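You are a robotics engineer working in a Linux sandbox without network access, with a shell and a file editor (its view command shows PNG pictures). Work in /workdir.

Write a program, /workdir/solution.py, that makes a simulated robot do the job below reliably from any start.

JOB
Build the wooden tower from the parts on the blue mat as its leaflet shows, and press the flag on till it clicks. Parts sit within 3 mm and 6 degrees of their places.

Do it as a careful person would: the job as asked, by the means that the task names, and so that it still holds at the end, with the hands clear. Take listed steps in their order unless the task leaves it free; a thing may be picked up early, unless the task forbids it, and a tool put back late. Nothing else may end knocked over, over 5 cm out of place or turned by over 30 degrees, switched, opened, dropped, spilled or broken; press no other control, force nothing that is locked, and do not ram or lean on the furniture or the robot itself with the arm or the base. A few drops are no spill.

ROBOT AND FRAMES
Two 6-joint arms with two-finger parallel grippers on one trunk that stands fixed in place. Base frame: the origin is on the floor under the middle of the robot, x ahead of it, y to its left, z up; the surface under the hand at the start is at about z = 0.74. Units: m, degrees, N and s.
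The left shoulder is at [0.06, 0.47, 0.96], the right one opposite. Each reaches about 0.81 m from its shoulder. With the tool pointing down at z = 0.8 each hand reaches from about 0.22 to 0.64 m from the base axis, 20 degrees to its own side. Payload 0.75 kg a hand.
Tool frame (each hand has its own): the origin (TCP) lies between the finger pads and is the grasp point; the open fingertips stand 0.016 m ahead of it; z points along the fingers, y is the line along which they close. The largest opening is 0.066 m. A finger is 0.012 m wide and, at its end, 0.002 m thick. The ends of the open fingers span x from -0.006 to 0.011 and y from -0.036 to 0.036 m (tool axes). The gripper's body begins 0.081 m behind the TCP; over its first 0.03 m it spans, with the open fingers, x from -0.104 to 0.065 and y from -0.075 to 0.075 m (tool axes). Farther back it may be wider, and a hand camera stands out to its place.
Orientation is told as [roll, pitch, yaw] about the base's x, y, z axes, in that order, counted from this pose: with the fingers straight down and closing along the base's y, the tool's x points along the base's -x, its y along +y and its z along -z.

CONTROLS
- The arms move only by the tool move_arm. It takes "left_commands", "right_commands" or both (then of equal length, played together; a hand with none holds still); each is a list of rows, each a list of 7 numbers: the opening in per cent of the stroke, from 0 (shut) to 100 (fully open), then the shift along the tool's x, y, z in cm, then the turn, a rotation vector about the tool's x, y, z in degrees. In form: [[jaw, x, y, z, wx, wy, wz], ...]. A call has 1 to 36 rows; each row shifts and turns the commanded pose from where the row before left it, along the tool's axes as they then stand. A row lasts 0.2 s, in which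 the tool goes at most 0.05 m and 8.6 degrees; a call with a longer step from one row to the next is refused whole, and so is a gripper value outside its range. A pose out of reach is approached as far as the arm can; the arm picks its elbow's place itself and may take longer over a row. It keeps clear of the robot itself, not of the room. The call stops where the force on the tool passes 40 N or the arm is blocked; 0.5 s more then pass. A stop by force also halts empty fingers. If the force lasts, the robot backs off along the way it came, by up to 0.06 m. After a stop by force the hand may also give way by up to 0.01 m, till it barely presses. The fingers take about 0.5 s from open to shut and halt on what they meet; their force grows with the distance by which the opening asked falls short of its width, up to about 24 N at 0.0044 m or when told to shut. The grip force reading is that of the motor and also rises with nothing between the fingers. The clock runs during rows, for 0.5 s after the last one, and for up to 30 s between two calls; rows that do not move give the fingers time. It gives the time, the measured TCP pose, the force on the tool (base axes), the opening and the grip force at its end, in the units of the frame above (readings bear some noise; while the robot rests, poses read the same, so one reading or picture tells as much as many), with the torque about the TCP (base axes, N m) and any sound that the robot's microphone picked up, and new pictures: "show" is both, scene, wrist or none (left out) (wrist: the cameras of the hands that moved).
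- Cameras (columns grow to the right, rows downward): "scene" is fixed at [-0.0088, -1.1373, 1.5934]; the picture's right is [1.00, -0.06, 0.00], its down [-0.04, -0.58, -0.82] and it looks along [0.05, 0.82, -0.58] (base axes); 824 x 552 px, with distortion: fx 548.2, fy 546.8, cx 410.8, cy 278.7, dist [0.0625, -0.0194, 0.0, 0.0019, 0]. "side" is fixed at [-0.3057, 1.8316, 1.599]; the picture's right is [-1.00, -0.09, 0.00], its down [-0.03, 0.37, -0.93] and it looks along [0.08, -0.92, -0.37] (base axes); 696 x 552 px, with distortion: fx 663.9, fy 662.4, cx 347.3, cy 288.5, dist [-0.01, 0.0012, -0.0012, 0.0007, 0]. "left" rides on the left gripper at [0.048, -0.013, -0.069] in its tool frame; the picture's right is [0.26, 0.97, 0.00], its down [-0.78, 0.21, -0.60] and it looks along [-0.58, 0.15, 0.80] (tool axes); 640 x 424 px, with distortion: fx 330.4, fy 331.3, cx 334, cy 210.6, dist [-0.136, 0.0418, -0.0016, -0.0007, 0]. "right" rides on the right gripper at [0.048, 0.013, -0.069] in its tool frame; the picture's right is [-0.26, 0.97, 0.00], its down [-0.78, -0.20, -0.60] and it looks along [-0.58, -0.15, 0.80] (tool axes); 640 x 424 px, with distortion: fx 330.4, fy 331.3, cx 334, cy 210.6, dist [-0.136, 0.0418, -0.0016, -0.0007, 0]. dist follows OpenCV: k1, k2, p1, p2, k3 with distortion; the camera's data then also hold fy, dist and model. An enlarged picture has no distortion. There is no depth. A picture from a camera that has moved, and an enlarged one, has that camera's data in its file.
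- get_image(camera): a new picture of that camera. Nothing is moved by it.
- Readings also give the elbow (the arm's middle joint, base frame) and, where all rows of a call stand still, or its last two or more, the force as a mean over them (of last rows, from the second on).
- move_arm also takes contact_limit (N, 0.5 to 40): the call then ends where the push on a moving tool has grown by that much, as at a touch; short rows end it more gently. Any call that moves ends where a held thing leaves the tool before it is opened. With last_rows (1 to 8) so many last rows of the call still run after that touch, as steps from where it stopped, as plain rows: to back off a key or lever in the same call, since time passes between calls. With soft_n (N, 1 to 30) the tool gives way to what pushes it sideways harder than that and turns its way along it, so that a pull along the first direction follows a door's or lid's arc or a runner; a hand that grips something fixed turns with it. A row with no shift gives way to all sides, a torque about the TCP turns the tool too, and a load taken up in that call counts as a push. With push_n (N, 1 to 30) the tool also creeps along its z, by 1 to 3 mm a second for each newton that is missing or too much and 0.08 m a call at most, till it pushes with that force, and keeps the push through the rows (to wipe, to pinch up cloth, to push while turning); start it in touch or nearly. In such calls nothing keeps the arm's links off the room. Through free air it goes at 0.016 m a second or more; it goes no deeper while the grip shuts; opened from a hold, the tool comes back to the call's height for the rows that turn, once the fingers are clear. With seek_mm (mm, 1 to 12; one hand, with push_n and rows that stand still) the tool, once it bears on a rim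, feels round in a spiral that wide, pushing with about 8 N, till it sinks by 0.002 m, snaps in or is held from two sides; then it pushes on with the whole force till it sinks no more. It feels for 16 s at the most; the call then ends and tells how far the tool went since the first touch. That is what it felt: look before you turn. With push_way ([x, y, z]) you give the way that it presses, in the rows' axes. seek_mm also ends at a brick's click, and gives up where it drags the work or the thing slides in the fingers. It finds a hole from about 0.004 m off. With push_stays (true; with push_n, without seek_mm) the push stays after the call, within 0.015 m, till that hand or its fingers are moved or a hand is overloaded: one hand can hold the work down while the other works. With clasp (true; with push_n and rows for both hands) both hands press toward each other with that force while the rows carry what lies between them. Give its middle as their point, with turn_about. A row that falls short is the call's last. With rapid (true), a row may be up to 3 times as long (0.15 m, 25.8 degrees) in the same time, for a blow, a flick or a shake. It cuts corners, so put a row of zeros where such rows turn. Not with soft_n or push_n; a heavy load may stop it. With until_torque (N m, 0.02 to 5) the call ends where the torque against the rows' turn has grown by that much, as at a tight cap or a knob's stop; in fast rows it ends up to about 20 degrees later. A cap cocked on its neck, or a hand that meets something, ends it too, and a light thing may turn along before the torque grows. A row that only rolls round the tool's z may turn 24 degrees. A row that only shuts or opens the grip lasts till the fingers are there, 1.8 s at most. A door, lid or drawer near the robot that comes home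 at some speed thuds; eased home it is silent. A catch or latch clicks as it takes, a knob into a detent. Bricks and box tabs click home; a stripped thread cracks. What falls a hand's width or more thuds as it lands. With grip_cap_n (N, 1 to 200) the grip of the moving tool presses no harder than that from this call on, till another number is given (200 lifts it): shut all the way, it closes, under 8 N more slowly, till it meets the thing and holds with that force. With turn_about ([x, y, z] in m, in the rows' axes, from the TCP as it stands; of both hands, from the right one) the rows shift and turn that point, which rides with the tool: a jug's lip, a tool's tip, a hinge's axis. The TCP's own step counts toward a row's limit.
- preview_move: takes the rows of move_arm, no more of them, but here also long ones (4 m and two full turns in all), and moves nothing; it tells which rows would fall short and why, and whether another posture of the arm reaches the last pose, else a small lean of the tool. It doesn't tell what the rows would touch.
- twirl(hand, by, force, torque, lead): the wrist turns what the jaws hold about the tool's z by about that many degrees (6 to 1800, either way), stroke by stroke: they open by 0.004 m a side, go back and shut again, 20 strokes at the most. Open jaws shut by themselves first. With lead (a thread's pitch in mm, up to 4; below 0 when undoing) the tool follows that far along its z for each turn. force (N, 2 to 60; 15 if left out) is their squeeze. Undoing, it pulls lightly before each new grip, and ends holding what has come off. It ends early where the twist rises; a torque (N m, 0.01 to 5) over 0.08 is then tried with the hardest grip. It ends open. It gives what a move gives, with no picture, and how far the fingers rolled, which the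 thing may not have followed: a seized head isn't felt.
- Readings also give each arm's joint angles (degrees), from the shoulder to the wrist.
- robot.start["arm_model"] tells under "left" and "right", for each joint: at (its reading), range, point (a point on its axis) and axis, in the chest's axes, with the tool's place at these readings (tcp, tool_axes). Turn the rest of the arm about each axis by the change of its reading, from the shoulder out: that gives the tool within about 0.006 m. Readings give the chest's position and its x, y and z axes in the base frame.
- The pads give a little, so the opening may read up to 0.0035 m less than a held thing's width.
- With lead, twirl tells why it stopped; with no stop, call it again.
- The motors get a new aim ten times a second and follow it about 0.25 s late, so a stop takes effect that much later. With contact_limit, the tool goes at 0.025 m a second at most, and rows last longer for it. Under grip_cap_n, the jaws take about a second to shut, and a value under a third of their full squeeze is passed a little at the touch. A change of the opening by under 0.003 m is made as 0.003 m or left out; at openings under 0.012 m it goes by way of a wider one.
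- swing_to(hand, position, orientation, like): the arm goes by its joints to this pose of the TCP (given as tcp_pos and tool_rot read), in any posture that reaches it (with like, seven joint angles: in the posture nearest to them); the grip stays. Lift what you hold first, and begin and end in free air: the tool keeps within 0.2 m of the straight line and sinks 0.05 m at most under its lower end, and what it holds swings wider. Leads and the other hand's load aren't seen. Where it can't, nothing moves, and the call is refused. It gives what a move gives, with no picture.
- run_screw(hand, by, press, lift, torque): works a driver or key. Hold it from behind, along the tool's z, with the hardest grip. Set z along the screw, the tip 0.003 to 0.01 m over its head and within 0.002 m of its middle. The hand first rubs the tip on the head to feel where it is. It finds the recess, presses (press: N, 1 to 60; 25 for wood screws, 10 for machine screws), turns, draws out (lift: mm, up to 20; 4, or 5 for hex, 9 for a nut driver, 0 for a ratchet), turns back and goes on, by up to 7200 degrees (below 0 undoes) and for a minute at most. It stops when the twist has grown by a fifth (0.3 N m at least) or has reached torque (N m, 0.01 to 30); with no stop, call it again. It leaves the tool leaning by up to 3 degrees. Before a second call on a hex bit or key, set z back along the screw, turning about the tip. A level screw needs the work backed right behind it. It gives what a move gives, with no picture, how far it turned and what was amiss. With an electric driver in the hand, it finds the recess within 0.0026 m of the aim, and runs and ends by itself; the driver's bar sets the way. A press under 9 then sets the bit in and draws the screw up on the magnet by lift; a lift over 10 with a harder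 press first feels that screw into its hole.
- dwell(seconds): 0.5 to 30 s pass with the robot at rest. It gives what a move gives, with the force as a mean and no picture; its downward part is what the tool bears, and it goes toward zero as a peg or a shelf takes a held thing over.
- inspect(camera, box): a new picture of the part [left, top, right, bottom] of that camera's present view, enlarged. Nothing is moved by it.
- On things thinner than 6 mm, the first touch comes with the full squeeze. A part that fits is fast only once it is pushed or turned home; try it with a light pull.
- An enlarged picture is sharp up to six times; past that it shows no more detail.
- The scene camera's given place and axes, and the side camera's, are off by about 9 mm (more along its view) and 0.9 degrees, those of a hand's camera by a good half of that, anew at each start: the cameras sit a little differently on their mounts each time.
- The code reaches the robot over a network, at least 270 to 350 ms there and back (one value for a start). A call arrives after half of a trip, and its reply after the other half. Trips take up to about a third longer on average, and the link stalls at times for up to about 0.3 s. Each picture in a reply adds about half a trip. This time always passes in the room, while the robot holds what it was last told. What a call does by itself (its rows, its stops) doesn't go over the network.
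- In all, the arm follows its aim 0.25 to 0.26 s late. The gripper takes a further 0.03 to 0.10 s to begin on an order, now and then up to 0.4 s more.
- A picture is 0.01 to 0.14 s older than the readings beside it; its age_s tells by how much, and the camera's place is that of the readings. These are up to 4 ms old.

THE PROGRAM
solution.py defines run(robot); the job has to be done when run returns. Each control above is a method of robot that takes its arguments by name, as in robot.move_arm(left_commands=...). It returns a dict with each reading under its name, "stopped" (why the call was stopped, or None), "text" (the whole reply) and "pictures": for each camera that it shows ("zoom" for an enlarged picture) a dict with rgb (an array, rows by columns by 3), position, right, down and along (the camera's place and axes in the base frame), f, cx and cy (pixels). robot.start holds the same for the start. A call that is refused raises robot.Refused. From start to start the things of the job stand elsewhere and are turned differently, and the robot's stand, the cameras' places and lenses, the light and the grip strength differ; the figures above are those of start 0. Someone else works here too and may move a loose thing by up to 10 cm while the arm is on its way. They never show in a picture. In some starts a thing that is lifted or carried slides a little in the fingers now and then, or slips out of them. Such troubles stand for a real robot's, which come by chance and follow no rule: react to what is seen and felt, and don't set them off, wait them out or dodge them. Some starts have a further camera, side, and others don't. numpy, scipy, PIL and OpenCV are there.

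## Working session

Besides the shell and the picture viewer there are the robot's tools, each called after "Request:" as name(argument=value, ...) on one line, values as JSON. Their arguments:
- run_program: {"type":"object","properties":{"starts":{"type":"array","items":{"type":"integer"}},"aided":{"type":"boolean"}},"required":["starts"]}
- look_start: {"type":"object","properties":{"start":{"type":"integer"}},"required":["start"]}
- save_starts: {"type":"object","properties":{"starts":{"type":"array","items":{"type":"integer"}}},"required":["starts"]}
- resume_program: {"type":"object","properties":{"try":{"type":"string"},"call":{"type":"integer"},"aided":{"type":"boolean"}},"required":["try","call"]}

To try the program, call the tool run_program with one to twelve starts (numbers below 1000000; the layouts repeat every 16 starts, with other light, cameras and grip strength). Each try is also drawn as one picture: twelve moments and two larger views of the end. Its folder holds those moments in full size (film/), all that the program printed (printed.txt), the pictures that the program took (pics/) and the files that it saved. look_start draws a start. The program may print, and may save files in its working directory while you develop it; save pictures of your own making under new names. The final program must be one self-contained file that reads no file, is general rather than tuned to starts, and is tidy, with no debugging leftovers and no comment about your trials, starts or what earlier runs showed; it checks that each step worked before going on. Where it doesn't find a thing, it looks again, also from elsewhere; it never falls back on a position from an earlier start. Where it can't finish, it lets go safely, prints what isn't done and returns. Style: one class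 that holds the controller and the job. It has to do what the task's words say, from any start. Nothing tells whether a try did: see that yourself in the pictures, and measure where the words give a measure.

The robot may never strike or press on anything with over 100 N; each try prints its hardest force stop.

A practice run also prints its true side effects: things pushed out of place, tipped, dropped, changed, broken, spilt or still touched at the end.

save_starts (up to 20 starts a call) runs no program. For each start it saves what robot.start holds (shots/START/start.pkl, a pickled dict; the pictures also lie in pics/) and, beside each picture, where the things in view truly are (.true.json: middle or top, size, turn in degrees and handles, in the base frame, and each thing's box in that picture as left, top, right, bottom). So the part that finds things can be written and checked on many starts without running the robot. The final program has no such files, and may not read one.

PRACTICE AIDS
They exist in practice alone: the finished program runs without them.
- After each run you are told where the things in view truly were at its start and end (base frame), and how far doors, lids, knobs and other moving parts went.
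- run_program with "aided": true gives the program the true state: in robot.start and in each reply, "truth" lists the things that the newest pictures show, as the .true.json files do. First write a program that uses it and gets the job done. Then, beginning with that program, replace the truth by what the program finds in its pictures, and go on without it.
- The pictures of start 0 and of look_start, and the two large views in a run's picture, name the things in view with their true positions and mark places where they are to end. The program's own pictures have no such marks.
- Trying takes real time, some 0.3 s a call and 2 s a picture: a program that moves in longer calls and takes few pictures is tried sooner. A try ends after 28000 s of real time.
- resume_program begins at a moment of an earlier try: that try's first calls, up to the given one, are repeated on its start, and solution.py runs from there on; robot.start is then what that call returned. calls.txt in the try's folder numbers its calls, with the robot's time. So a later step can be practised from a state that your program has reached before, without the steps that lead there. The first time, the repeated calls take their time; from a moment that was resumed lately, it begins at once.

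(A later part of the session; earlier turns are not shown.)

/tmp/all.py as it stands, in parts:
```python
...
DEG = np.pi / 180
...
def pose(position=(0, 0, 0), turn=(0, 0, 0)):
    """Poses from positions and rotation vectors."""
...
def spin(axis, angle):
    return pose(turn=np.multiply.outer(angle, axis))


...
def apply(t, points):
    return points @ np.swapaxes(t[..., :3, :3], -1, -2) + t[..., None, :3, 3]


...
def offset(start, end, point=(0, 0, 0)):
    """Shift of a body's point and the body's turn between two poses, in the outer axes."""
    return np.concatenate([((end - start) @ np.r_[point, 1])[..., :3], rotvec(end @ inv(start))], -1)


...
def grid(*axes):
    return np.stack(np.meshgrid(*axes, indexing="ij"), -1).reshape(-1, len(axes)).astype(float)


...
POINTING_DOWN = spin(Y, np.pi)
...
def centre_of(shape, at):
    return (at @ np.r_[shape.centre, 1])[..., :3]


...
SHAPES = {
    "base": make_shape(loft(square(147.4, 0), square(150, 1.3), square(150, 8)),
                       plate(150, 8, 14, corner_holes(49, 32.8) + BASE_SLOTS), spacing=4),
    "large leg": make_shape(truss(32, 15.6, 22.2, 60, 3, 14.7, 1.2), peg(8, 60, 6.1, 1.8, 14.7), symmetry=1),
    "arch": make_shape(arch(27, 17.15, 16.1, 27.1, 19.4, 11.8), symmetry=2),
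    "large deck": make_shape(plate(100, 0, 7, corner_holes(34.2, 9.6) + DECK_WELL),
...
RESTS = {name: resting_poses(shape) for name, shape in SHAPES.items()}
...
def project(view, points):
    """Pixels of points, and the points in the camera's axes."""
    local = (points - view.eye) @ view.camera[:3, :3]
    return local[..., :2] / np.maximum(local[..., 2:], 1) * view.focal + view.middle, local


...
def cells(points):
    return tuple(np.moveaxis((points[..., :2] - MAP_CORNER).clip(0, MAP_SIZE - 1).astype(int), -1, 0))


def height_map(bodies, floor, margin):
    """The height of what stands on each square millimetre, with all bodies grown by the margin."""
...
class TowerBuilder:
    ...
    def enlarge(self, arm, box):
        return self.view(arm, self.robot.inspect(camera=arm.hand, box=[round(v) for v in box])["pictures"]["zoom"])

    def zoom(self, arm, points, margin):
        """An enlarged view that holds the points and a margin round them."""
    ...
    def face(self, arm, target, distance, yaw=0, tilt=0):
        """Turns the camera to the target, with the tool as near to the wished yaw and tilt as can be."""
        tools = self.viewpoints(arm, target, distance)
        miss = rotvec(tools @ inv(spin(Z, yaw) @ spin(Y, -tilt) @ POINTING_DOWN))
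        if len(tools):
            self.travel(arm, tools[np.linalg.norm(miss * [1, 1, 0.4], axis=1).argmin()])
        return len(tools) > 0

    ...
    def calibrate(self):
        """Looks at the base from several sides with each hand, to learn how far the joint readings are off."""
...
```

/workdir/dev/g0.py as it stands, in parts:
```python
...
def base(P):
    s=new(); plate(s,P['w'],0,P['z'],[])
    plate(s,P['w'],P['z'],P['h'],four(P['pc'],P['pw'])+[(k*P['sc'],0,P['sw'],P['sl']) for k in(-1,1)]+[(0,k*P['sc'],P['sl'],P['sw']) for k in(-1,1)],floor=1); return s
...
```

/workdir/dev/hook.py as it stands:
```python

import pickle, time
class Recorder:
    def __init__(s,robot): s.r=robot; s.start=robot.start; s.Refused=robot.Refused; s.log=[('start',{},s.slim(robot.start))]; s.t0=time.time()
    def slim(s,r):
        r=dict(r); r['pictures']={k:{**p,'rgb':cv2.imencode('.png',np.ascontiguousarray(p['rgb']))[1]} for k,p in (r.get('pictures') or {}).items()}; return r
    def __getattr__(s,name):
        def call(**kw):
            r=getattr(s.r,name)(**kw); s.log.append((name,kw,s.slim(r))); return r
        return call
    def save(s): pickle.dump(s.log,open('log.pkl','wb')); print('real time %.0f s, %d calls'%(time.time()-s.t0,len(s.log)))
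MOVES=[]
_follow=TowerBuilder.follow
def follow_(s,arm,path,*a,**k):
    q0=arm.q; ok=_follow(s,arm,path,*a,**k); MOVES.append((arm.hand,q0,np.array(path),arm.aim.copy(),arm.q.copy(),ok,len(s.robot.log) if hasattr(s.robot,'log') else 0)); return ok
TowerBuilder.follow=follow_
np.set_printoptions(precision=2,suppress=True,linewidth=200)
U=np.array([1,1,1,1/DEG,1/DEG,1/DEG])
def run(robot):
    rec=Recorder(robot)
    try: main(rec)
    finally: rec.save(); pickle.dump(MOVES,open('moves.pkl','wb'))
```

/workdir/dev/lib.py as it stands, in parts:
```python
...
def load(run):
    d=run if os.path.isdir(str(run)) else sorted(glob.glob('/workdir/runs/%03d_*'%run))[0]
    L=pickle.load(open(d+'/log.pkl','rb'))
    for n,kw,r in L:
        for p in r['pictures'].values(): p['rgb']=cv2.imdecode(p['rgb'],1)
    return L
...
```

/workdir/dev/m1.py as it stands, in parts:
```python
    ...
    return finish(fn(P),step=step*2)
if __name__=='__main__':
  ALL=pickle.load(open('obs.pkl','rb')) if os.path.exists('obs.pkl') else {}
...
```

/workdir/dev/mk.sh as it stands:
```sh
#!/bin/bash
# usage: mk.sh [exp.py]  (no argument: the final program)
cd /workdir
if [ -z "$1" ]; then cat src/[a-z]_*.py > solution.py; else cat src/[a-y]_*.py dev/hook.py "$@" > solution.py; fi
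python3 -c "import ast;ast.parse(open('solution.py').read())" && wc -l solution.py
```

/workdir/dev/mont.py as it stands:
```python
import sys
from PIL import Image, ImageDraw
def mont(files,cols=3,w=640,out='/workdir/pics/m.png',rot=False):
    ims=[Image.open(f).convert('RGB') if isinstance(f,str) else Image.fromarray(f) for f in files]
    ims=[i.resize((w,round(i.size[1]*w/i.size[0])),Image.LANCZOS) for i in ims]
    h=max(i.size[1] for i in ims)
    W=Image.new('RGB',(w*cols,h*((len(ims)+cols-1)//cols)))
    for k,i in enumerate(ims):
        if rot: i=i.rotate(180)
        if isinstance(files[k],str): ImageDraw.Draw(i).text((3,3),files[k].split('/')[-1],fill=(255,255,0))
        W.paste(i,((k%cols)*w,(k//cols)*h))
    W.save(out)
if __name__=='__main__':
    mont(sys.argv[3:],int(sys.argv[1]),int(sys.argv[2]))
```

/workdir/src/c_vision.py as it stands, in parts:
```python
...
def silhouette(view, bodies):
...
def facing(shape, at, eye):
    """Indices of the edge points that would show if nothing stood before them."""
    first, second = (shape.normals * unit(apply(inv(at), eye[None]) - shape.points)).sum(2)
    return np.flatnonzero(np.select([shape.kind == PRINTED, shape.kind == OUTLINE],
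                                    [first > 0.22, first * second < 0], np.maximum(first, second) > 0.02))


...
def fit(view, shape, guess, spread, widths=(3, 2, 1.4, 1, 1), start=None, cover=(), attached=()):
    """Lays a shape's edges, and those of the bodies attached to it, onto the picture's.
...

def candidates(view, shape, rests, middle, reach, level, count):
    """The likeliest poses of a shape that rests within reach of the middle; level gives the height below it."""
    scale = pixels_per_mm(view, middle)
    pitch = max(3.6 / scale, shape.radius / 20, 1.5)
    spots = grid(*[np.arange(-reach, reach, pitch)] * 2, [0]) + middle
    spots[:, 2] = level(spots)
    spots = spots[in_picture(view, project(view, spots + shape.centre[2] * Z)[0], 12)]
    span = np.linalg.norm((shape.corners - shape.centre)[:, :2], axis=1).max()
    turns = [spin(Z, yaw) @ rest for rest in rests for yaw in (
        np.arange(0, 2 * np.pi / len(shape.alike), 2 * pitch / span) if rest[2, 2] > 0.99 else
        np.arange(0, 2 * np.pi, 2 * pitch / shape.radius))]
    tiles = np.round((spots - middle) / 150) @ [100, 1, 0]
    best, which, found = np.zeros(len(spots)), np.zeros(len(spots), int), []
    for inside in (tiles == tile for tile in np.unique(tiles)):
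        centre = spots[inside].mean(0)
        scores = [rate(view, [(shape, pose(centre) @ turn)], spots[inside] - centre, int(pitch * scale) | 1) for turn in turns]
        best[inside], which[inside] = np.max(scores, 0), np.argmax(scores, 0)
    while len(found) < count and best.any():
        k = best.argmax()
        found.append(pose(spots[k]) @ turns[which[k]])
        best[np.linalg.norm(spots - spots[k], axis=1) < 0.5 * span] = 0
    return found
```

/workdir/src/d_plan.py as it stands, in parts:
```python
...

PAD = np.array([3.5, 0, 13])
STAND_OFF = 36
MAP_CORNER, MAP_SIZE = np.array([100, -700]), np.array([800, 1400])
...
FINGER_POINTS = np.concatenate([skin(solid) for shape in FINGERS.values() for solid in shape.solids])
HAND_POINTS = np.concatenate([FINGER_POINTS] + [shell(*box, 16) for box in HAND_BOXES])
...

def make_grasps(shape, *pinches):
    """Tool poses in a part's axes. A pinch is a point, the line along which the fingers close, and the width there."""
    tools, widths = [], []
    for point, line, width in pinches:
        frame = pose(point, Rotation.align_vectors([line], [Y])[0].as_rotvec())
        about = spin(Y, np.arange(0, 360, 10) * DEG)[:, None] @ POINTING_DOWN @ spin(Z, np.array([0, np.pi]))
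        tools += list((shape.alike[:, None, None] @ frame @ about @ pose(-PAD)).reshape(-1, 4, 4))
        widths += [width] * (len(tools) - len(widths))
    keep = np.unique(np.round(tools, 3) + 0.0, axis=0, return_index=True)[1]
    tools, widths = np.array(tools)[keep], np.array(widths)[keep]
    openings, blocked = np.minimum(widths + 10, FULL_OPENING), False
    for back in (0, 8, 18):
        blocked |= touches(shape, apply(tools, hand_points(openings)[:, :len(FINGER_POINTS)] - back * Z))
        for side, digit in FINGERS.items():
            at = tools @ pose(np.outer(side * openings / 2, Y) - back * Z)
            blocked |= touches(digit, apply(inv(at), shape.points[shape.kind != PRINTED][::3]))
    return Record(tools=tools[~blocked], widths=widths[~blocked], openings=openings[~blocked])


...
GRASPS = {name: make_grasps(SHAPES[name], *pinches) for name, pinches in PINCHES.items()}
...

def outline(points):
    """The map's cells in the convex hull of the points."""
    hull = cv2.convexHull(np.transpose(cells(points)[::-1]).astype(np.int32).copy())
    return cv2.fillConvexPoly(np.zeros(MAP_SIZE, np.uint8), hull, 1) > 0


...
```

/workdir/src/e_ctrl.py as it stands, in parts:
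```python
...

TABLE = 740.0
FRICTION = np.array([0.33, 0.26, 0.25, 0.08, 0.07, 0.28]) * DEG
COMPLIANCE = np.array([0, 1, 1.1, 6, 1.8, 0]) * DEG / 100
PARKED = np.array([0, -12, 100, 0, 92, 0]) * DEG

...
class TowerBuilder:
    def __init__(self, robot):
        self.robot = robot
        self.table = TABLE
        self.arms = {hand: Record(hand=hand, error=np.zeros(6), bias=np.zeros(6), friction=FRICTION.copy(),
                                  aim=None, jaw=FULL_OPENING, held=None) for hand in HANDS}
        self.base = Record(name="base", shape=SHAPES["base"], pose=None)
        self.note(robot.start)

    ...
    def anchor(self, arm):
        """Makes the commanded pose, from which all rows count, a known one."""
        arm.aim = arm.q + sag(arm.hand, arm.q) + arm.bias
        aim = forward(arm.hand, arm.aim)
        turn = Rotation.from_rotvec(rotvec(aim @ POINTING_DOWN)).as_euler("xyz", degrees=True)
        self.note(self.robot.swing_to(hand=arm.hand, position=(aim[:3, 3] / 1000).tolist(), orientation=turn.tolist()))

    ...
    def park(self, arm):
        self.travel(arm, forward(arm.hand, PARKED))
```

View /workdir/pics/m.png

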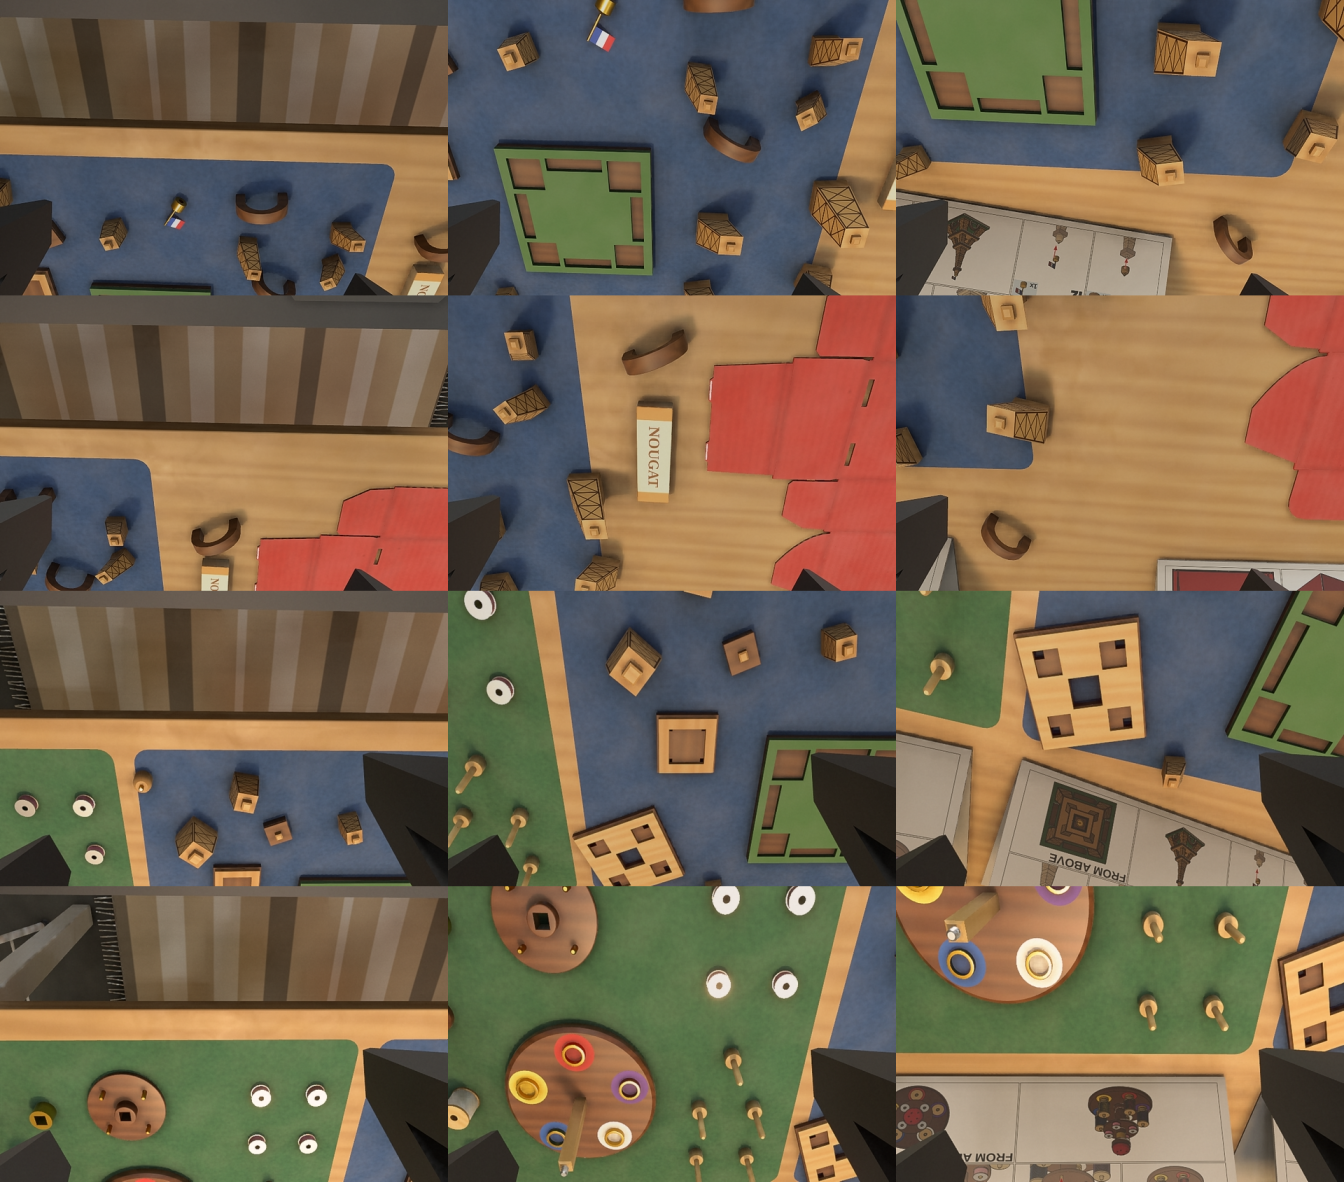

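```bash
cd /workdir; python3 - <<'E'
import re
p='src/d_plan.py'; s=open(p).read()
s=s.replace('''def make_grasps(shape, *pinches):
    """Tool poses in a part's axes. A pinch is a point, the line along which the fingers close, and the width there."""
    tools, widths = [], []
    for point, line, width in pinches:
        frame = pose(point, Rotation.align_vectors([line], [Y])[0].as_rotvec())
        about = spin(Y, np.arange(0, 360, 10) * DEG)[:, None] @ POINTING_DOWN @ spin(Z, np.array([0, np.pi]))
        tools += list((shape.alike[:, None, None] @ frame @ about @ pose(-PAD)).reshape(-1, 4, 4))
''','''def make_grasps(shape, *pinches):
    """Tool poses in a part's axes. A pinch is a point, the line along which the fingers close, and the width there."""
    tools, widths = [], []
    about = spin(Y, np.arange(0, 360, 10) * DEG)[:, None] @ POINTING_DOWN @ spin(Z, np.array([0, np.pi]))
    reach = apply(about @ pose(-PAD), FINGER_POINTS[FINGER_POINTS[:, 2] > 15])[..., 2].min(-1)
    about = pose(np.multiply.outer((reach[0, 0] - reach).clip(0), Z)) @ about
    for point, line, width in pinches:
        frame = pose(point, Rotation.align_vectors([line], [Y])[0].as_rotvec())
        tools += list((shape.alike[:, None, None] @ frame @ about @ pose(-PAD)).reshape(-1, 4, 4))
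''')
s=s.replace('''def outline(points):''','''def on_table(view, mask):
    """A mask of a picture as a map of the table."""
    spots = grid(*(corner + np.arange(size) for corner, size in zip(MAP_CORNER, MAP_SIZE)), [TABLE])
    return cv2.remap(mask.astype(np.uint8), project(view, spots)[0].astype("f4").reshape(*MAP_SIZE, 2), None, cv2.INTER_NEAREST) > 0


def outline(points):''')
s=s.replace('PAD = np.array','TABLE = 740.0\nPAD = np.array')
open(p,'w').write(s)
p='src/e_ctrl.py'; s=open(p).read()
s=s.replace('TABLE = 740.0\n','')
open(p,'w').write(s)
E
python3 - <<'E'
exec(open('/workdir/dev/lib.py').read())
for n,g in GRASPS.items():
    t=np.degrees(np.arccos(-g.tools[:,2,2])); print(n,len(t),np.unique(t.round()).astype(int).tolist())
for n,r in RESTS.items(): print(n,[(x[2,:3].round(2).tolist()) for x in r])
print(len(HAND_POINTS))
E
```

```text
base 240 [0, 10, 20, 30, 40, 50]
large leg 110 [18, 20, 21, 22, 25, 27, 28, 33, 35, 36, 41, 43, 45, 50, 52, 54, 60, 62, 63, 69, 71, 73, 79, 80, 82, 88, 90, 92, 98, 100, 101, 107, 109, 111, 117, 118, 120, 126, 128, 135, 137, 144, 145]
arch 144 [0, 10, 20, 30, 40, 50, 60, 70, 80, 90, 100, 110, 120, 130, 140, 150, 160, 170, 180]
large deck 80 [0, 10, 20, 30, 160, 170, 180]
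small leg 141 [15, 16, 18, 21, 25, 29, 33, 38, 42, 47, 52, 56, 61, 66, 71, 76, 80, 85, 90, 95, 100, 104, 109, 114, 119, 124, 128, 133, 138, 142, 147, 151, 155, 159, 162, 164, 165]
small deck 144 [0, 10, 20, 30, 40, 50, 60, 70, 80, 90, 100, 110, 120, 130, 140, 150, 160, 170, 180]
wide shaft 144 [0, 10, 20, 30, 40, 50, 60, 70, 80, 90, 100, 110, 120, 130, 140, 150, 160, 170, 180]
middle shaft 144 [0, 10, 20, 30, 40, 50, 60, 70, 80, 90, 100, 110, 120, 130, 140, 150, 160, 170, 180]
narrow shaft 144 [0, 10, 20, 30, 40, 50, 60, 70, 80, 90, 100, 110, 120, 130, 140, 150, 160, 170, 180]
cabin 144 [0, 10, 20, 30, 40, 50, 60, 70, 80, 90, 100, 110, 120, 130, 140, 150, 160, 170, 180]
dome 864 [0, 10, 20, 30, 40, 50, 60, 70, 80, 90, 100, 110, 120, 130, 140, 150, 160, 170, 180, -9223372036854775808]
flag 558 [0, 10, 20, 30, 40, 50, 60, 70, 80, 90, 100, 110, 120, 130, 140, 150, 160, 170, 180, -9223372036854775808]
base [[0.0, 0.0, 1.0], [-0.0, 0.0, -1.0], [-1.0, 0.0, 0.0]]
large leg [[0.0, 0.0, 1.0], [0.91, 0.0, -0.4], [0.0, 0.91, -0.4], [0.0, -0.99, 0.16], [-0.99, 0.0, 0.16]]
arch [[0.0, 0.0, 1.0], [0.0, -1.0, 0.0], [-0.16, 0.0, -0.99]]
large deck [[0.0, 0.0, 1.0], [-0.0, 0.0, -1.0], [-1.0, 0.0, 0.0]]
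small leg [[0.0, 0.0, 1.0], [0.0, 0.94, -0.34], [0.94, 0.0, -0.34], [0.0, -0.99, 0.13], [-0.99, 0.0, 0.13]]
small deck [[0.0, 0.0, 1.0], [-0.0, 0.0, -1.0], [-1.0, 0.0, 0.0]]
wide shaft [[0.0, 0.0, 1.0], [0.0, 0.99, -0.14], [-0.0, 0.0, -1.0]]
middle shaft [[0.0, 0.0, 1.0], [0.0, 1.0, -0.1], [-0.0, 0.0, -1.0]]
narrow shaft [[0.0, 0.0, 1.0], [0.0, 1.0, -0.08], [-0.0, 0.0, -1.0]]
cabin [[0.0, 0.0, 1.0], [0.0, 0.55, -0.83], [0.0, -1.0, 0.0]]
dome [[0.0, 0.0, 1.0], [-0.99, 0.13, -0.0], [-0.49, 0.64, -0.6], [-0.0, 0.0, -1.0]]
flag [[0.0, 0.0, 1.0], [-0.34, 0.94, -0.0], [-0.34, -0.94, 0.0], [0.61, -0.79, 0.0], [0.61, 0.79, 0.0], [-0.87, 0.11, 0.48], [-0.05, 0.01, -1.0]]
896<stdin>:3: RuntimeWarning: invalid value encountered in arccos
<stdin>:3: RuntimeWarning: invalid value encountered in cast
```

```bash
cd /workdir; cat > src/g_find.py <<'E'
    # ------------------------------------------------------------ finding the parts

    def tower(self):
        built = [(part.shape, part.seat) for part in self.built]
        return [(shape, self.base.pose @ seat) for shape, seat in built] if self.base.pose is not None else []

    def loose(self, but=None):
        return [part for part in self.parts if part.pose is not None and part is not but]

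    def bodies(self, but=None):
        return self.tower() + [(part.shape, part.pose) for part in self.loose(but)]

    def missing(self):
        busy = self.built + [arm.held for arm in self.arms.values()]
        return [part for part in self.parts if part.pose is None and not any(part is other for other in busy)]

    def identify(self, arm, target, names, fallen):
        """Looks round the target for parts of these kinds, and keeps those that bear a closer look."""
        view, bodies = self.enlarge(arm, [174, 0, 494, 212]), self.bodies()
        view.cover += bodies
        self.blue |= on_table(view, view.rgb[..., 2] > 1.22 * view.rgb[..., 0])
        levels = cv2.dilate(height_map([body for body in self.tower() if body[0].radius > 70], TABLE, 0), np.ones((21, 21)))
        spread, guesses = [3, 3, 2] + [0.08 if fallen else 0.01] * 2 + [0.1], []
        for name in names:
            shape, rests = SHAPES[name], RESTS[name] if fallen else RESTS[name][1:3] if name == "flag" else RESTS[name][:1]
            for at in candidates(view, shape, rests, target, 140 if fallen else 300, lambda spots: levels[cells(spots)], 5):
                found = fit(view, shape, at, spread, (2.5, 2, 1.4, 1))
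                if found.score > 0.45 and found.seen > 0.4 * len(facing(shape, found.pose, view.eye)):
                    guesses.append(Record(name=name, shape=shape, pose=found.pose, score=found.score))
        guesses.sort(key=lambda guess: -guess.score - guess.shape.radius / 300)
        while guesses := [guess for guess in guesses if guess.pose[0, 3] > 240 and not any(overlap(guess, part) for part in self.loose())]:
            first = guesses[0]
            near = [np.linalg.norm(offset(first.pose, guess.pose)[:3]) < 20 for guess in guesses]
            view = self.zoom(arm, apply(first.pose, first.shape.corners), 15)
            view.cover += self.bodies()
            for guess in itertools.compress(guesses, near):
                found = fit(view, guess.shape, guess.pose, spread, (5, 4, 3, 2, 1.4, 1, 1))
                guess.pose, guess.score = found.pose, found.score * (found.seen > 30)
                self.debug(view, guess, found)
            best = max(itertools.compress(guesses, near), key=lambda guess: guess.score)
            part = min((part for part in self.parts if part.name == best.name), key=lambda part: part.score)
            if best.score > max(0.6, part.score):
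                part.pose, part.score = best.pose, best.score
            guesses = [guess for guess, done in zip(guesses, near) if not done]

    def survey(self, stations, names, fallen=False):
        for arm, side in zip(self.arms.values(), (1, -1)):
            for target in np.c_[stations * [1, side], np.full(len(stations), TABLE)]:
                if self.face(arm, target, 450, -0.25 * side, 0.1):
                    self.identify(arm, target, names, fallen)
            self.park(arm)

E
python3 - <<'E'
p='/workdir/src/c_vision.py'; s=open(p).read()
s=s.replace('''def candidates(view''','''def overlap(one, other):
    """Whether two parts are too near to each other for both to be there."""
    centres = [centre_of(part.shape, part.pose) for part in (one, other)]
    spans = [np.linalg.norm((apply(part.pose, part.shape.corners) - centre)[:, :2], axis=1).max()
             for part, centre in zip((one, other), centres)]
    return np.linalg.norm((centres[0] - centres[1])[:2]) < 0.6 * sum(spans)


def candidates(view''')
open(p,'w').write(s)
p='/workdir/src/e_ctrl.py'; s=open(p).read()
s=s.replace('''PARKED =''','''

def ring(x, y, z):
    return list(spin(Z, np.arange(4) * np.pi / 2) @ pose([x, y, z]))


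# The leaflet's steps: the part, its seats on the base, and how deep it sinks into each.
LEAFLET = [("large leg", ring(-49, -49, 8), 6), ("arch", ring(0, -60, 8), 6), ("large deck", [pose(68 * Z)], 6.1),
           ("small leg", ring(-27, -27, 75), 4.9), ("small deck", [pose(120.9 * Z)], 6.1),
           ("wide shaft", [pose(127.9 * Z)], 4.9), ("middle shaft", [pose(169.8 * Z)], 8),
           ("narrow shaft", [pose(208.3 * Z)], 8.1), ("cabin", [pose(242.8 * Z)], 8.1),
           ("dome", [pose(254.7 * Z)], 7.1), ("flag", [pose(271.7 * Z)], 6)]
PARKED =''')
s=s.replace('''        self.table = TABLE
''','')
s=s.replace('''        self.base = Record(name="base", shape=SHAPES["base"], pose=None)
''','''        self.base = Record(name="base", shape=SHAPES["base"], pose=None, seat=np.eye(4))
        self.parts = [Record(name=name, shape=SHAPES[name], pose=None, score=0) for name, seats, _ in LEAFLET for _ in seats]
        self.built, self.blue = [self.base], np.zeros(MAP_SIZE, bool)
''')
open(p,'w').write(s)
E
cat > dev/x_survey.py <<'E'
DBG=[]
def debug(s,view,g,f):
    m=(silhouette(view,[(g.shape,g.pose)])>0)&(silhouette(view,view.cover)==0); px=view.rgb[m]
    DBG.append((len(s.robot.log),g.name,g.pose,f.score,f.seen,f.seen/len(facing(g.shape,g.pose,view.eye)),np.percentile(px,[25,50,75],axis=0) if len(px) else None,((px[:,0]>1.15*px[:,1])&(px[:,1]>1.1*px[:,2])).mean() if len(px) else 0,view.focal,view.middle,view.camera))
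TowerBuilder.debug=debug
import io,contextlib
def main(robot):
    b=TowerBuilder(robot); f=open('out.txt','w')
    with contextlib.redirect_stdout(f):
        for arm in b.arms.values(): b.anchor(arm)
        b.park(b.arms['right']); b.calibrate()
        b.survey(np.array([(390,135),(390,355),(590,355),(590,135)]),[n for n,_,_ in LEAFLET])
    print([p.name for p in b.missing()])
    pickle.dump((b.base.pose,b.arms,[(p.name,p.pose,p.score) for p in b.parts],np.packbits(b.blue),DBG),open('world.pkl','wb'))
E
dev/mk.sh dev/x_survey.py
```

```text
976 solution.py
```

Request:
run_program(starts=[0,2], aided=true)

```text
start 0: the program ran to its end; ended at 220 s after 102 calls; force stops 0; side effects: none; picture: runs/018_start0/film.png
truly, at the start (base frame, m): tower base middle [0.533, -0.097, 0.747], turned -84.0 degrees; large tower leg middle [0.558, 0.03, 0.773], turned -66.0 degrees; large tower leg middle [0.601, 0.135, 0.773], turned -17.0 degrees; large tower leg middle [0.487, 0.033, 0.773], turned -90.0 degrees; large tower leg middle [0.518, 0.142, 0.773], turned 158.0 degrees; tower arch middle [0.374, -0.262, 0.762], turned 128.0 degrees; tower arch middle [0.307, 0.128, 0.762], turned -170.0 degrees; tower arch middle [0.458, 0.114, 0.762], turned -74.0 degrees; tower arch middle [0.282, 0.233, 0.762], turned 124.0 degrees; large tower deck middle [0.568, -0.262, 0.746], turned -88.0 degrees; small tower leg middle [0.299, 0.076, 0.766], turned -161.0 degrees; small tower leg middle [0.339, -0.179, 0.766], turned -114.0 degrees; small tower leg middle [0.4, 0.149, 0.766], turned 164.0 degrees; small tower leg middle [0.375, -0.037, 0.766], turned -93.0 degrees; small tower deck middle [0.36, -0.345, 0.746], turned 147.0 degrees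; wide tower shaft middle [0.531, -0.361, 0.765], turned 96.0 degrees
truly, at the end (base frame, m): tower base middle [0.533, -0.097, 0.747], turned -84.0 degrees; large tower leg middle [0.558, 0.03, 0.773], turned -66.0 degrees; large tower leg middle [0.601, 0.135, 0.773], turned -17.0 degrees; large tower leg middle [0.487, 0.033, 0.773], turned -90.0 degrees; large tower leg middle [0.518, 0.142, 0.773], turned 158.0 degrees; tower arch middle [0.374, -0.262, 0.762], turned 128.0 degrees; tower arch middle [0.307, 0.128, 0.762], turned -170.0 degrees; tower arch middle [0.458, 0.114, 0.762], turned -74.0 degrees; tower arch middle [0.282, 0.233, 0.762], turned 124.0 degrees; large tower deck middle [0.568, -0.262, 0.746], turned -88.0 degrees; small tower leg middle [0.299, 0.076, 0.766], turned -161.0 degrees; small tower leg middle [0.339, -0.179, 0.766], turned -114.0 degrees; small tower leg middle [0.4, 0.149, 0.766], turned 164.0 degrees; small tower leg middle [0.375, -0.037, 0.766], turned -93.0 degrees; small tower deck middle [0.36, -0.345, 0.746], turned 147.0 degrees; wide tower shaft middle [0.531, -0.361, 0.765], turned 96.0 degrees
[]
real time 213 s, 103 calls

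start 2: the program ran to its end; ended at 222 s after 114 calls; force stops 0; side effects: none; picture: runs/018_start2/film.png
truly, at the start (base frame, m): tower base middle [0.501, 0.012, 0.747], turned -92.0 degrees; large tower leg middle [0.578, 0.145, 0.773], turned -104.0 degrees; large tower leg middle [0.59, 0.217, 0.773], turned -1.0 degrees; large tower leg middle [0.477, 0.151, 0.773], turned -84.0 degrees; large tower leg middle [0.389, 0.186, 0.773], turned -145.0 degrees; tower arch middle [0.383, -0.045, 0.762], turned -95.0 degrees; tower arch middle [0.39, 0.034, 0.762], turned -99.0 degrees; tower arch middle [0.305, 0.018, 0.762], turned -97.0 degrees; tower arch middle [0.323, 0.35, 0.762], turned 156.0 degrees; large tower deck middle [0.563, -0.212, 0.746], turned 101.0 degrees; small tower leg middle [0.303, 0.26, 0.766], turned 61.0 degrees; small tower leg middle [0.282, 0.088, 0.766], turned -16.0 degrees; small tower leg middle [0.36, 0.128, 0.766], turned 176.0 degrees; small tower leg middle [0.269, -0.055, 0.766], turned 59.0 degrees; small tower deck middle [0.441, -0.202, 0.746], turned -68.0 degrees; wide tower shaft middle [0.315, -0.12, 0.765], turned -29.0 degrees
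truly, at the end (base frame, m): tower base middle [0.501, 0.012, 0.747], turned -92.0 degrees; large tower leg middle [0.578, 0.145, 0.773], turned -104.0 degrees; large tower leg middle [0.59, 0.217, 0.773], turned -1.0 degrees; large tower leg middle [0.477, 0.151, 0.773], turned -84.0 degrees; large tower leg middle [0.389, 0.186, 0.773], turned -145.0 degrees; tower arch middle [0.383, -0.045, 0.762], turned -95.0 degrees; tower arch middle [0.39, 0.034, 0.762], turned -99.0 degrees; tower arch middle [0.305, 0.018, 0.762], turned -97.0 degrees; tower arch middle [0.323, 0.35, 0.762], turned 156.0 degrees; large tower deck middle [0.563, -0.212, 0.746], turned 101.0 degrees; small tower leg middle [0.303, 0.26, 0.766], turned 61.0 degrees; small tower leg middle [0.282, 0.088, 0.766], turned -16.0 degrees; small tower leg middle [0.36, 0.128, 0.766], turned 176.0 degrees; small tower leg middle [0.269, -0.055, 0.766], turned 59.0 degrees; small tower deck middle [0.441, -0.202, 0.746], turned -68.0 degrees; wide tower shaft middle [0.315, -0.12, 0.765], turned -29.0 degrees
[]
real time 219 s, 115 calls
```

```bash
cd /workdir; cat > dev/t16.py <<'E'
exec(open('/workdir/dev/lib.py').read())
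NAMES={'tower base':'base','large tower leg':'large leg','tower arch':'arch','large tower deck':'large deck','small tower leg':'small leg','small tower deck':'small deck','wide tower shaft':'wide shaft'}
def truth(s):
    th={}
    for f in glob.glob('/workdir/shots/%d/pics/*.true.json'%(s%16)):
        for t in json.load(open(f))['things']: th[(t['name'],tuple(t['centre']))]=t
    return [(NAMES[t['name']],np.array(t['centre'])*1000,t['yaw']) for t in th.values()]
def top(base,parts,blue,k=.6):
    im=np.zeros((800,1400,3),'u1'); im[blue]=(40,60,140)
    h=height_map([(SHAPES['base'],base)]+[(SHAPES[n],p) for n,p,_ in parts if p is not None],TABLE,0); im[h>TABLE]=np.outer(100+2*(h[h>TABLE]-TABLE),[1,.8,.4]).astype('u1')
    im=np.ascontiguousarray(im[120:700,250:1250][::-1,::-1])
    for n,p,sc in parts:
        if p is not None: cv2.putText(im,n[0]+n.split()[-1][0]+'%d'%(sc*100),(int(1249-700-p[1,3])+12,int(699+100-p[0,3])),0,.6,(255,255,255),2)
    return cv2.resize(im,None,fx=k,fy=k,interpolation=cv2.INTER_AREA)
if __name__=='__main__':
  ims=[]
  for d in sys.argv[1:]:
    s=int(d.split('start')[1]); base,arms,parts,blue,DBG=pickle.load(open(d+'/world.pkl','rb')); blue=np.unpackbits(blue).reshape(800,1400)>0
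    T=truth(s); err=[]
    for n,p,sc in parts+[('base',base,1)]:
        c=[t for t in T if t[0]==n]
        if c and p is not None: t=min(c,key=lambda t:np.linalg.norm(t[1]-centre_of(SHAPES[n],p))); err.append(centre_of(SHAPES[n],p)-t[1])
    err=np.array(err); print(s,'missing',[n for n,p,_ in parts if p is None],'err mean',err.mean(0),'max dev',abs(err-err.mean(0)).max(0),'min score %.2f'%min(sc for _,p,sc in parts if p is not None))
    good=[];bad=[]
    for i,n,p,sc,seen,share,col,wood,*_ in DBG:
        ok=any(n==m and q is not None and np.linalg.norm(q[:3,3]-p[:3,3])<6 for m,q,_ in parts)
        near=any(q is not None and np.linalg.norm(q[:3,3]-p[:3,3])<20 for m,q,_ in parts)
        (good if ok else bad).append((round(float(sc),2),n,i,round(float(wood),2),round(share,2),'near' if near else p[:2,3].round().tolist()))
    print('  zooms',len({x[0] for x in DBG}),'worst good',sorted(good)[:3],'minwood',min(g[3] for g in good)); print('  best bad',sorted(bad,key=lambda b:-b[0])[:4])
    ims.append(top(base,parts,blue,.45))
  mont(ims,min(4,len(ims)),450)
E
python3 dev/t16.py runs/018_start0 runs/018_start2
```

```text
0 missing [] err mean [-0.84 -0.33 -0.68] max dev [2.4  3.52 2.14] min score 0.63
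  zooms 51 worst good [(0.63, 'flag', 63, 0.53, 0.93, 'near'), (0.78, 'small deck', 71, 0.98, 0.66, 'near'), (0.78, 'small leg', 42, 0.99, 0.97, 'near')] minwood 0.53
  best bad [(0.68, 'cabin', 45, 0.33, 0.15, [514.0, 30.0]), (0.6, 'cabin', 53, 0.98, 0.95, 'near'), (0.6, 'arch', 85, 0.16, 0.8, [713.0, -332.0]), (0.55, 'cabin', 54, 0.95, 0.95, 'near')]
2 missing [] err mean [-4.39  1.31 -0.93] max dev [2.86 2.49 3.16] min score 0.79
  zooms 63 worst good [(0.79, 'narrow shaft', 76, 0.94, 0.97, 'near'), (0.79, 'small leg', 41, 0.98, 0.98, 'near'), (0.79, 'small leg', 44, 0.98, 0.97, 'near')] minwood 0.49
  best bad [(0.73, 'cabin', 46, 0.45, 0.24, [414.0, 210.0]), (0.67, 'arch', 103, 0.42, 0.7, [679.0, -137.0]), (0.6, 'arch', 101, 0.05, 0.7, [718.0, -178.0]), (0.56, 'arch', 51, 0.05, 0.8, [429.0, 331.0])]
```

View /workdir/pics/m.png

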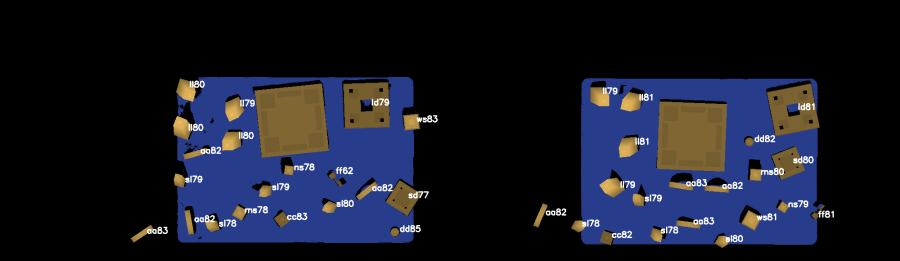

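```bash
cd /workdir; python3 - <<'E'
p='/workdir/src/g_find.py'; s=open(p).read()
s=s.replace('''                guess.pose, guess.score = found.pose, found.score * (found.seen > 30)
                self.debug(view, guess, found)
''','''                first = guess.score
                guess.pose, guess.score = found.pose, found.score * (found.seen > 0.4 * len(facing(guess.shape, found.pose, view.eye)))
                self.debug(view, guess, found, first)
''')
s=s.replace("max(0.6, part.score)","max(0.62, part.score)")
open(p,'w').write(s)
p='/workdir/dev/x_survey.py'; s=open(p).read()
s=s.replace("def debug(s,view,g,f):","def debug(s,view,g,f,first):").replace("view.middle,view.camera))","view.middle,view.camera,first))")
open(p,'w').write(s)
E
dev/mk.sh dev/x_survey.py
```

```text
977 solution.py
```

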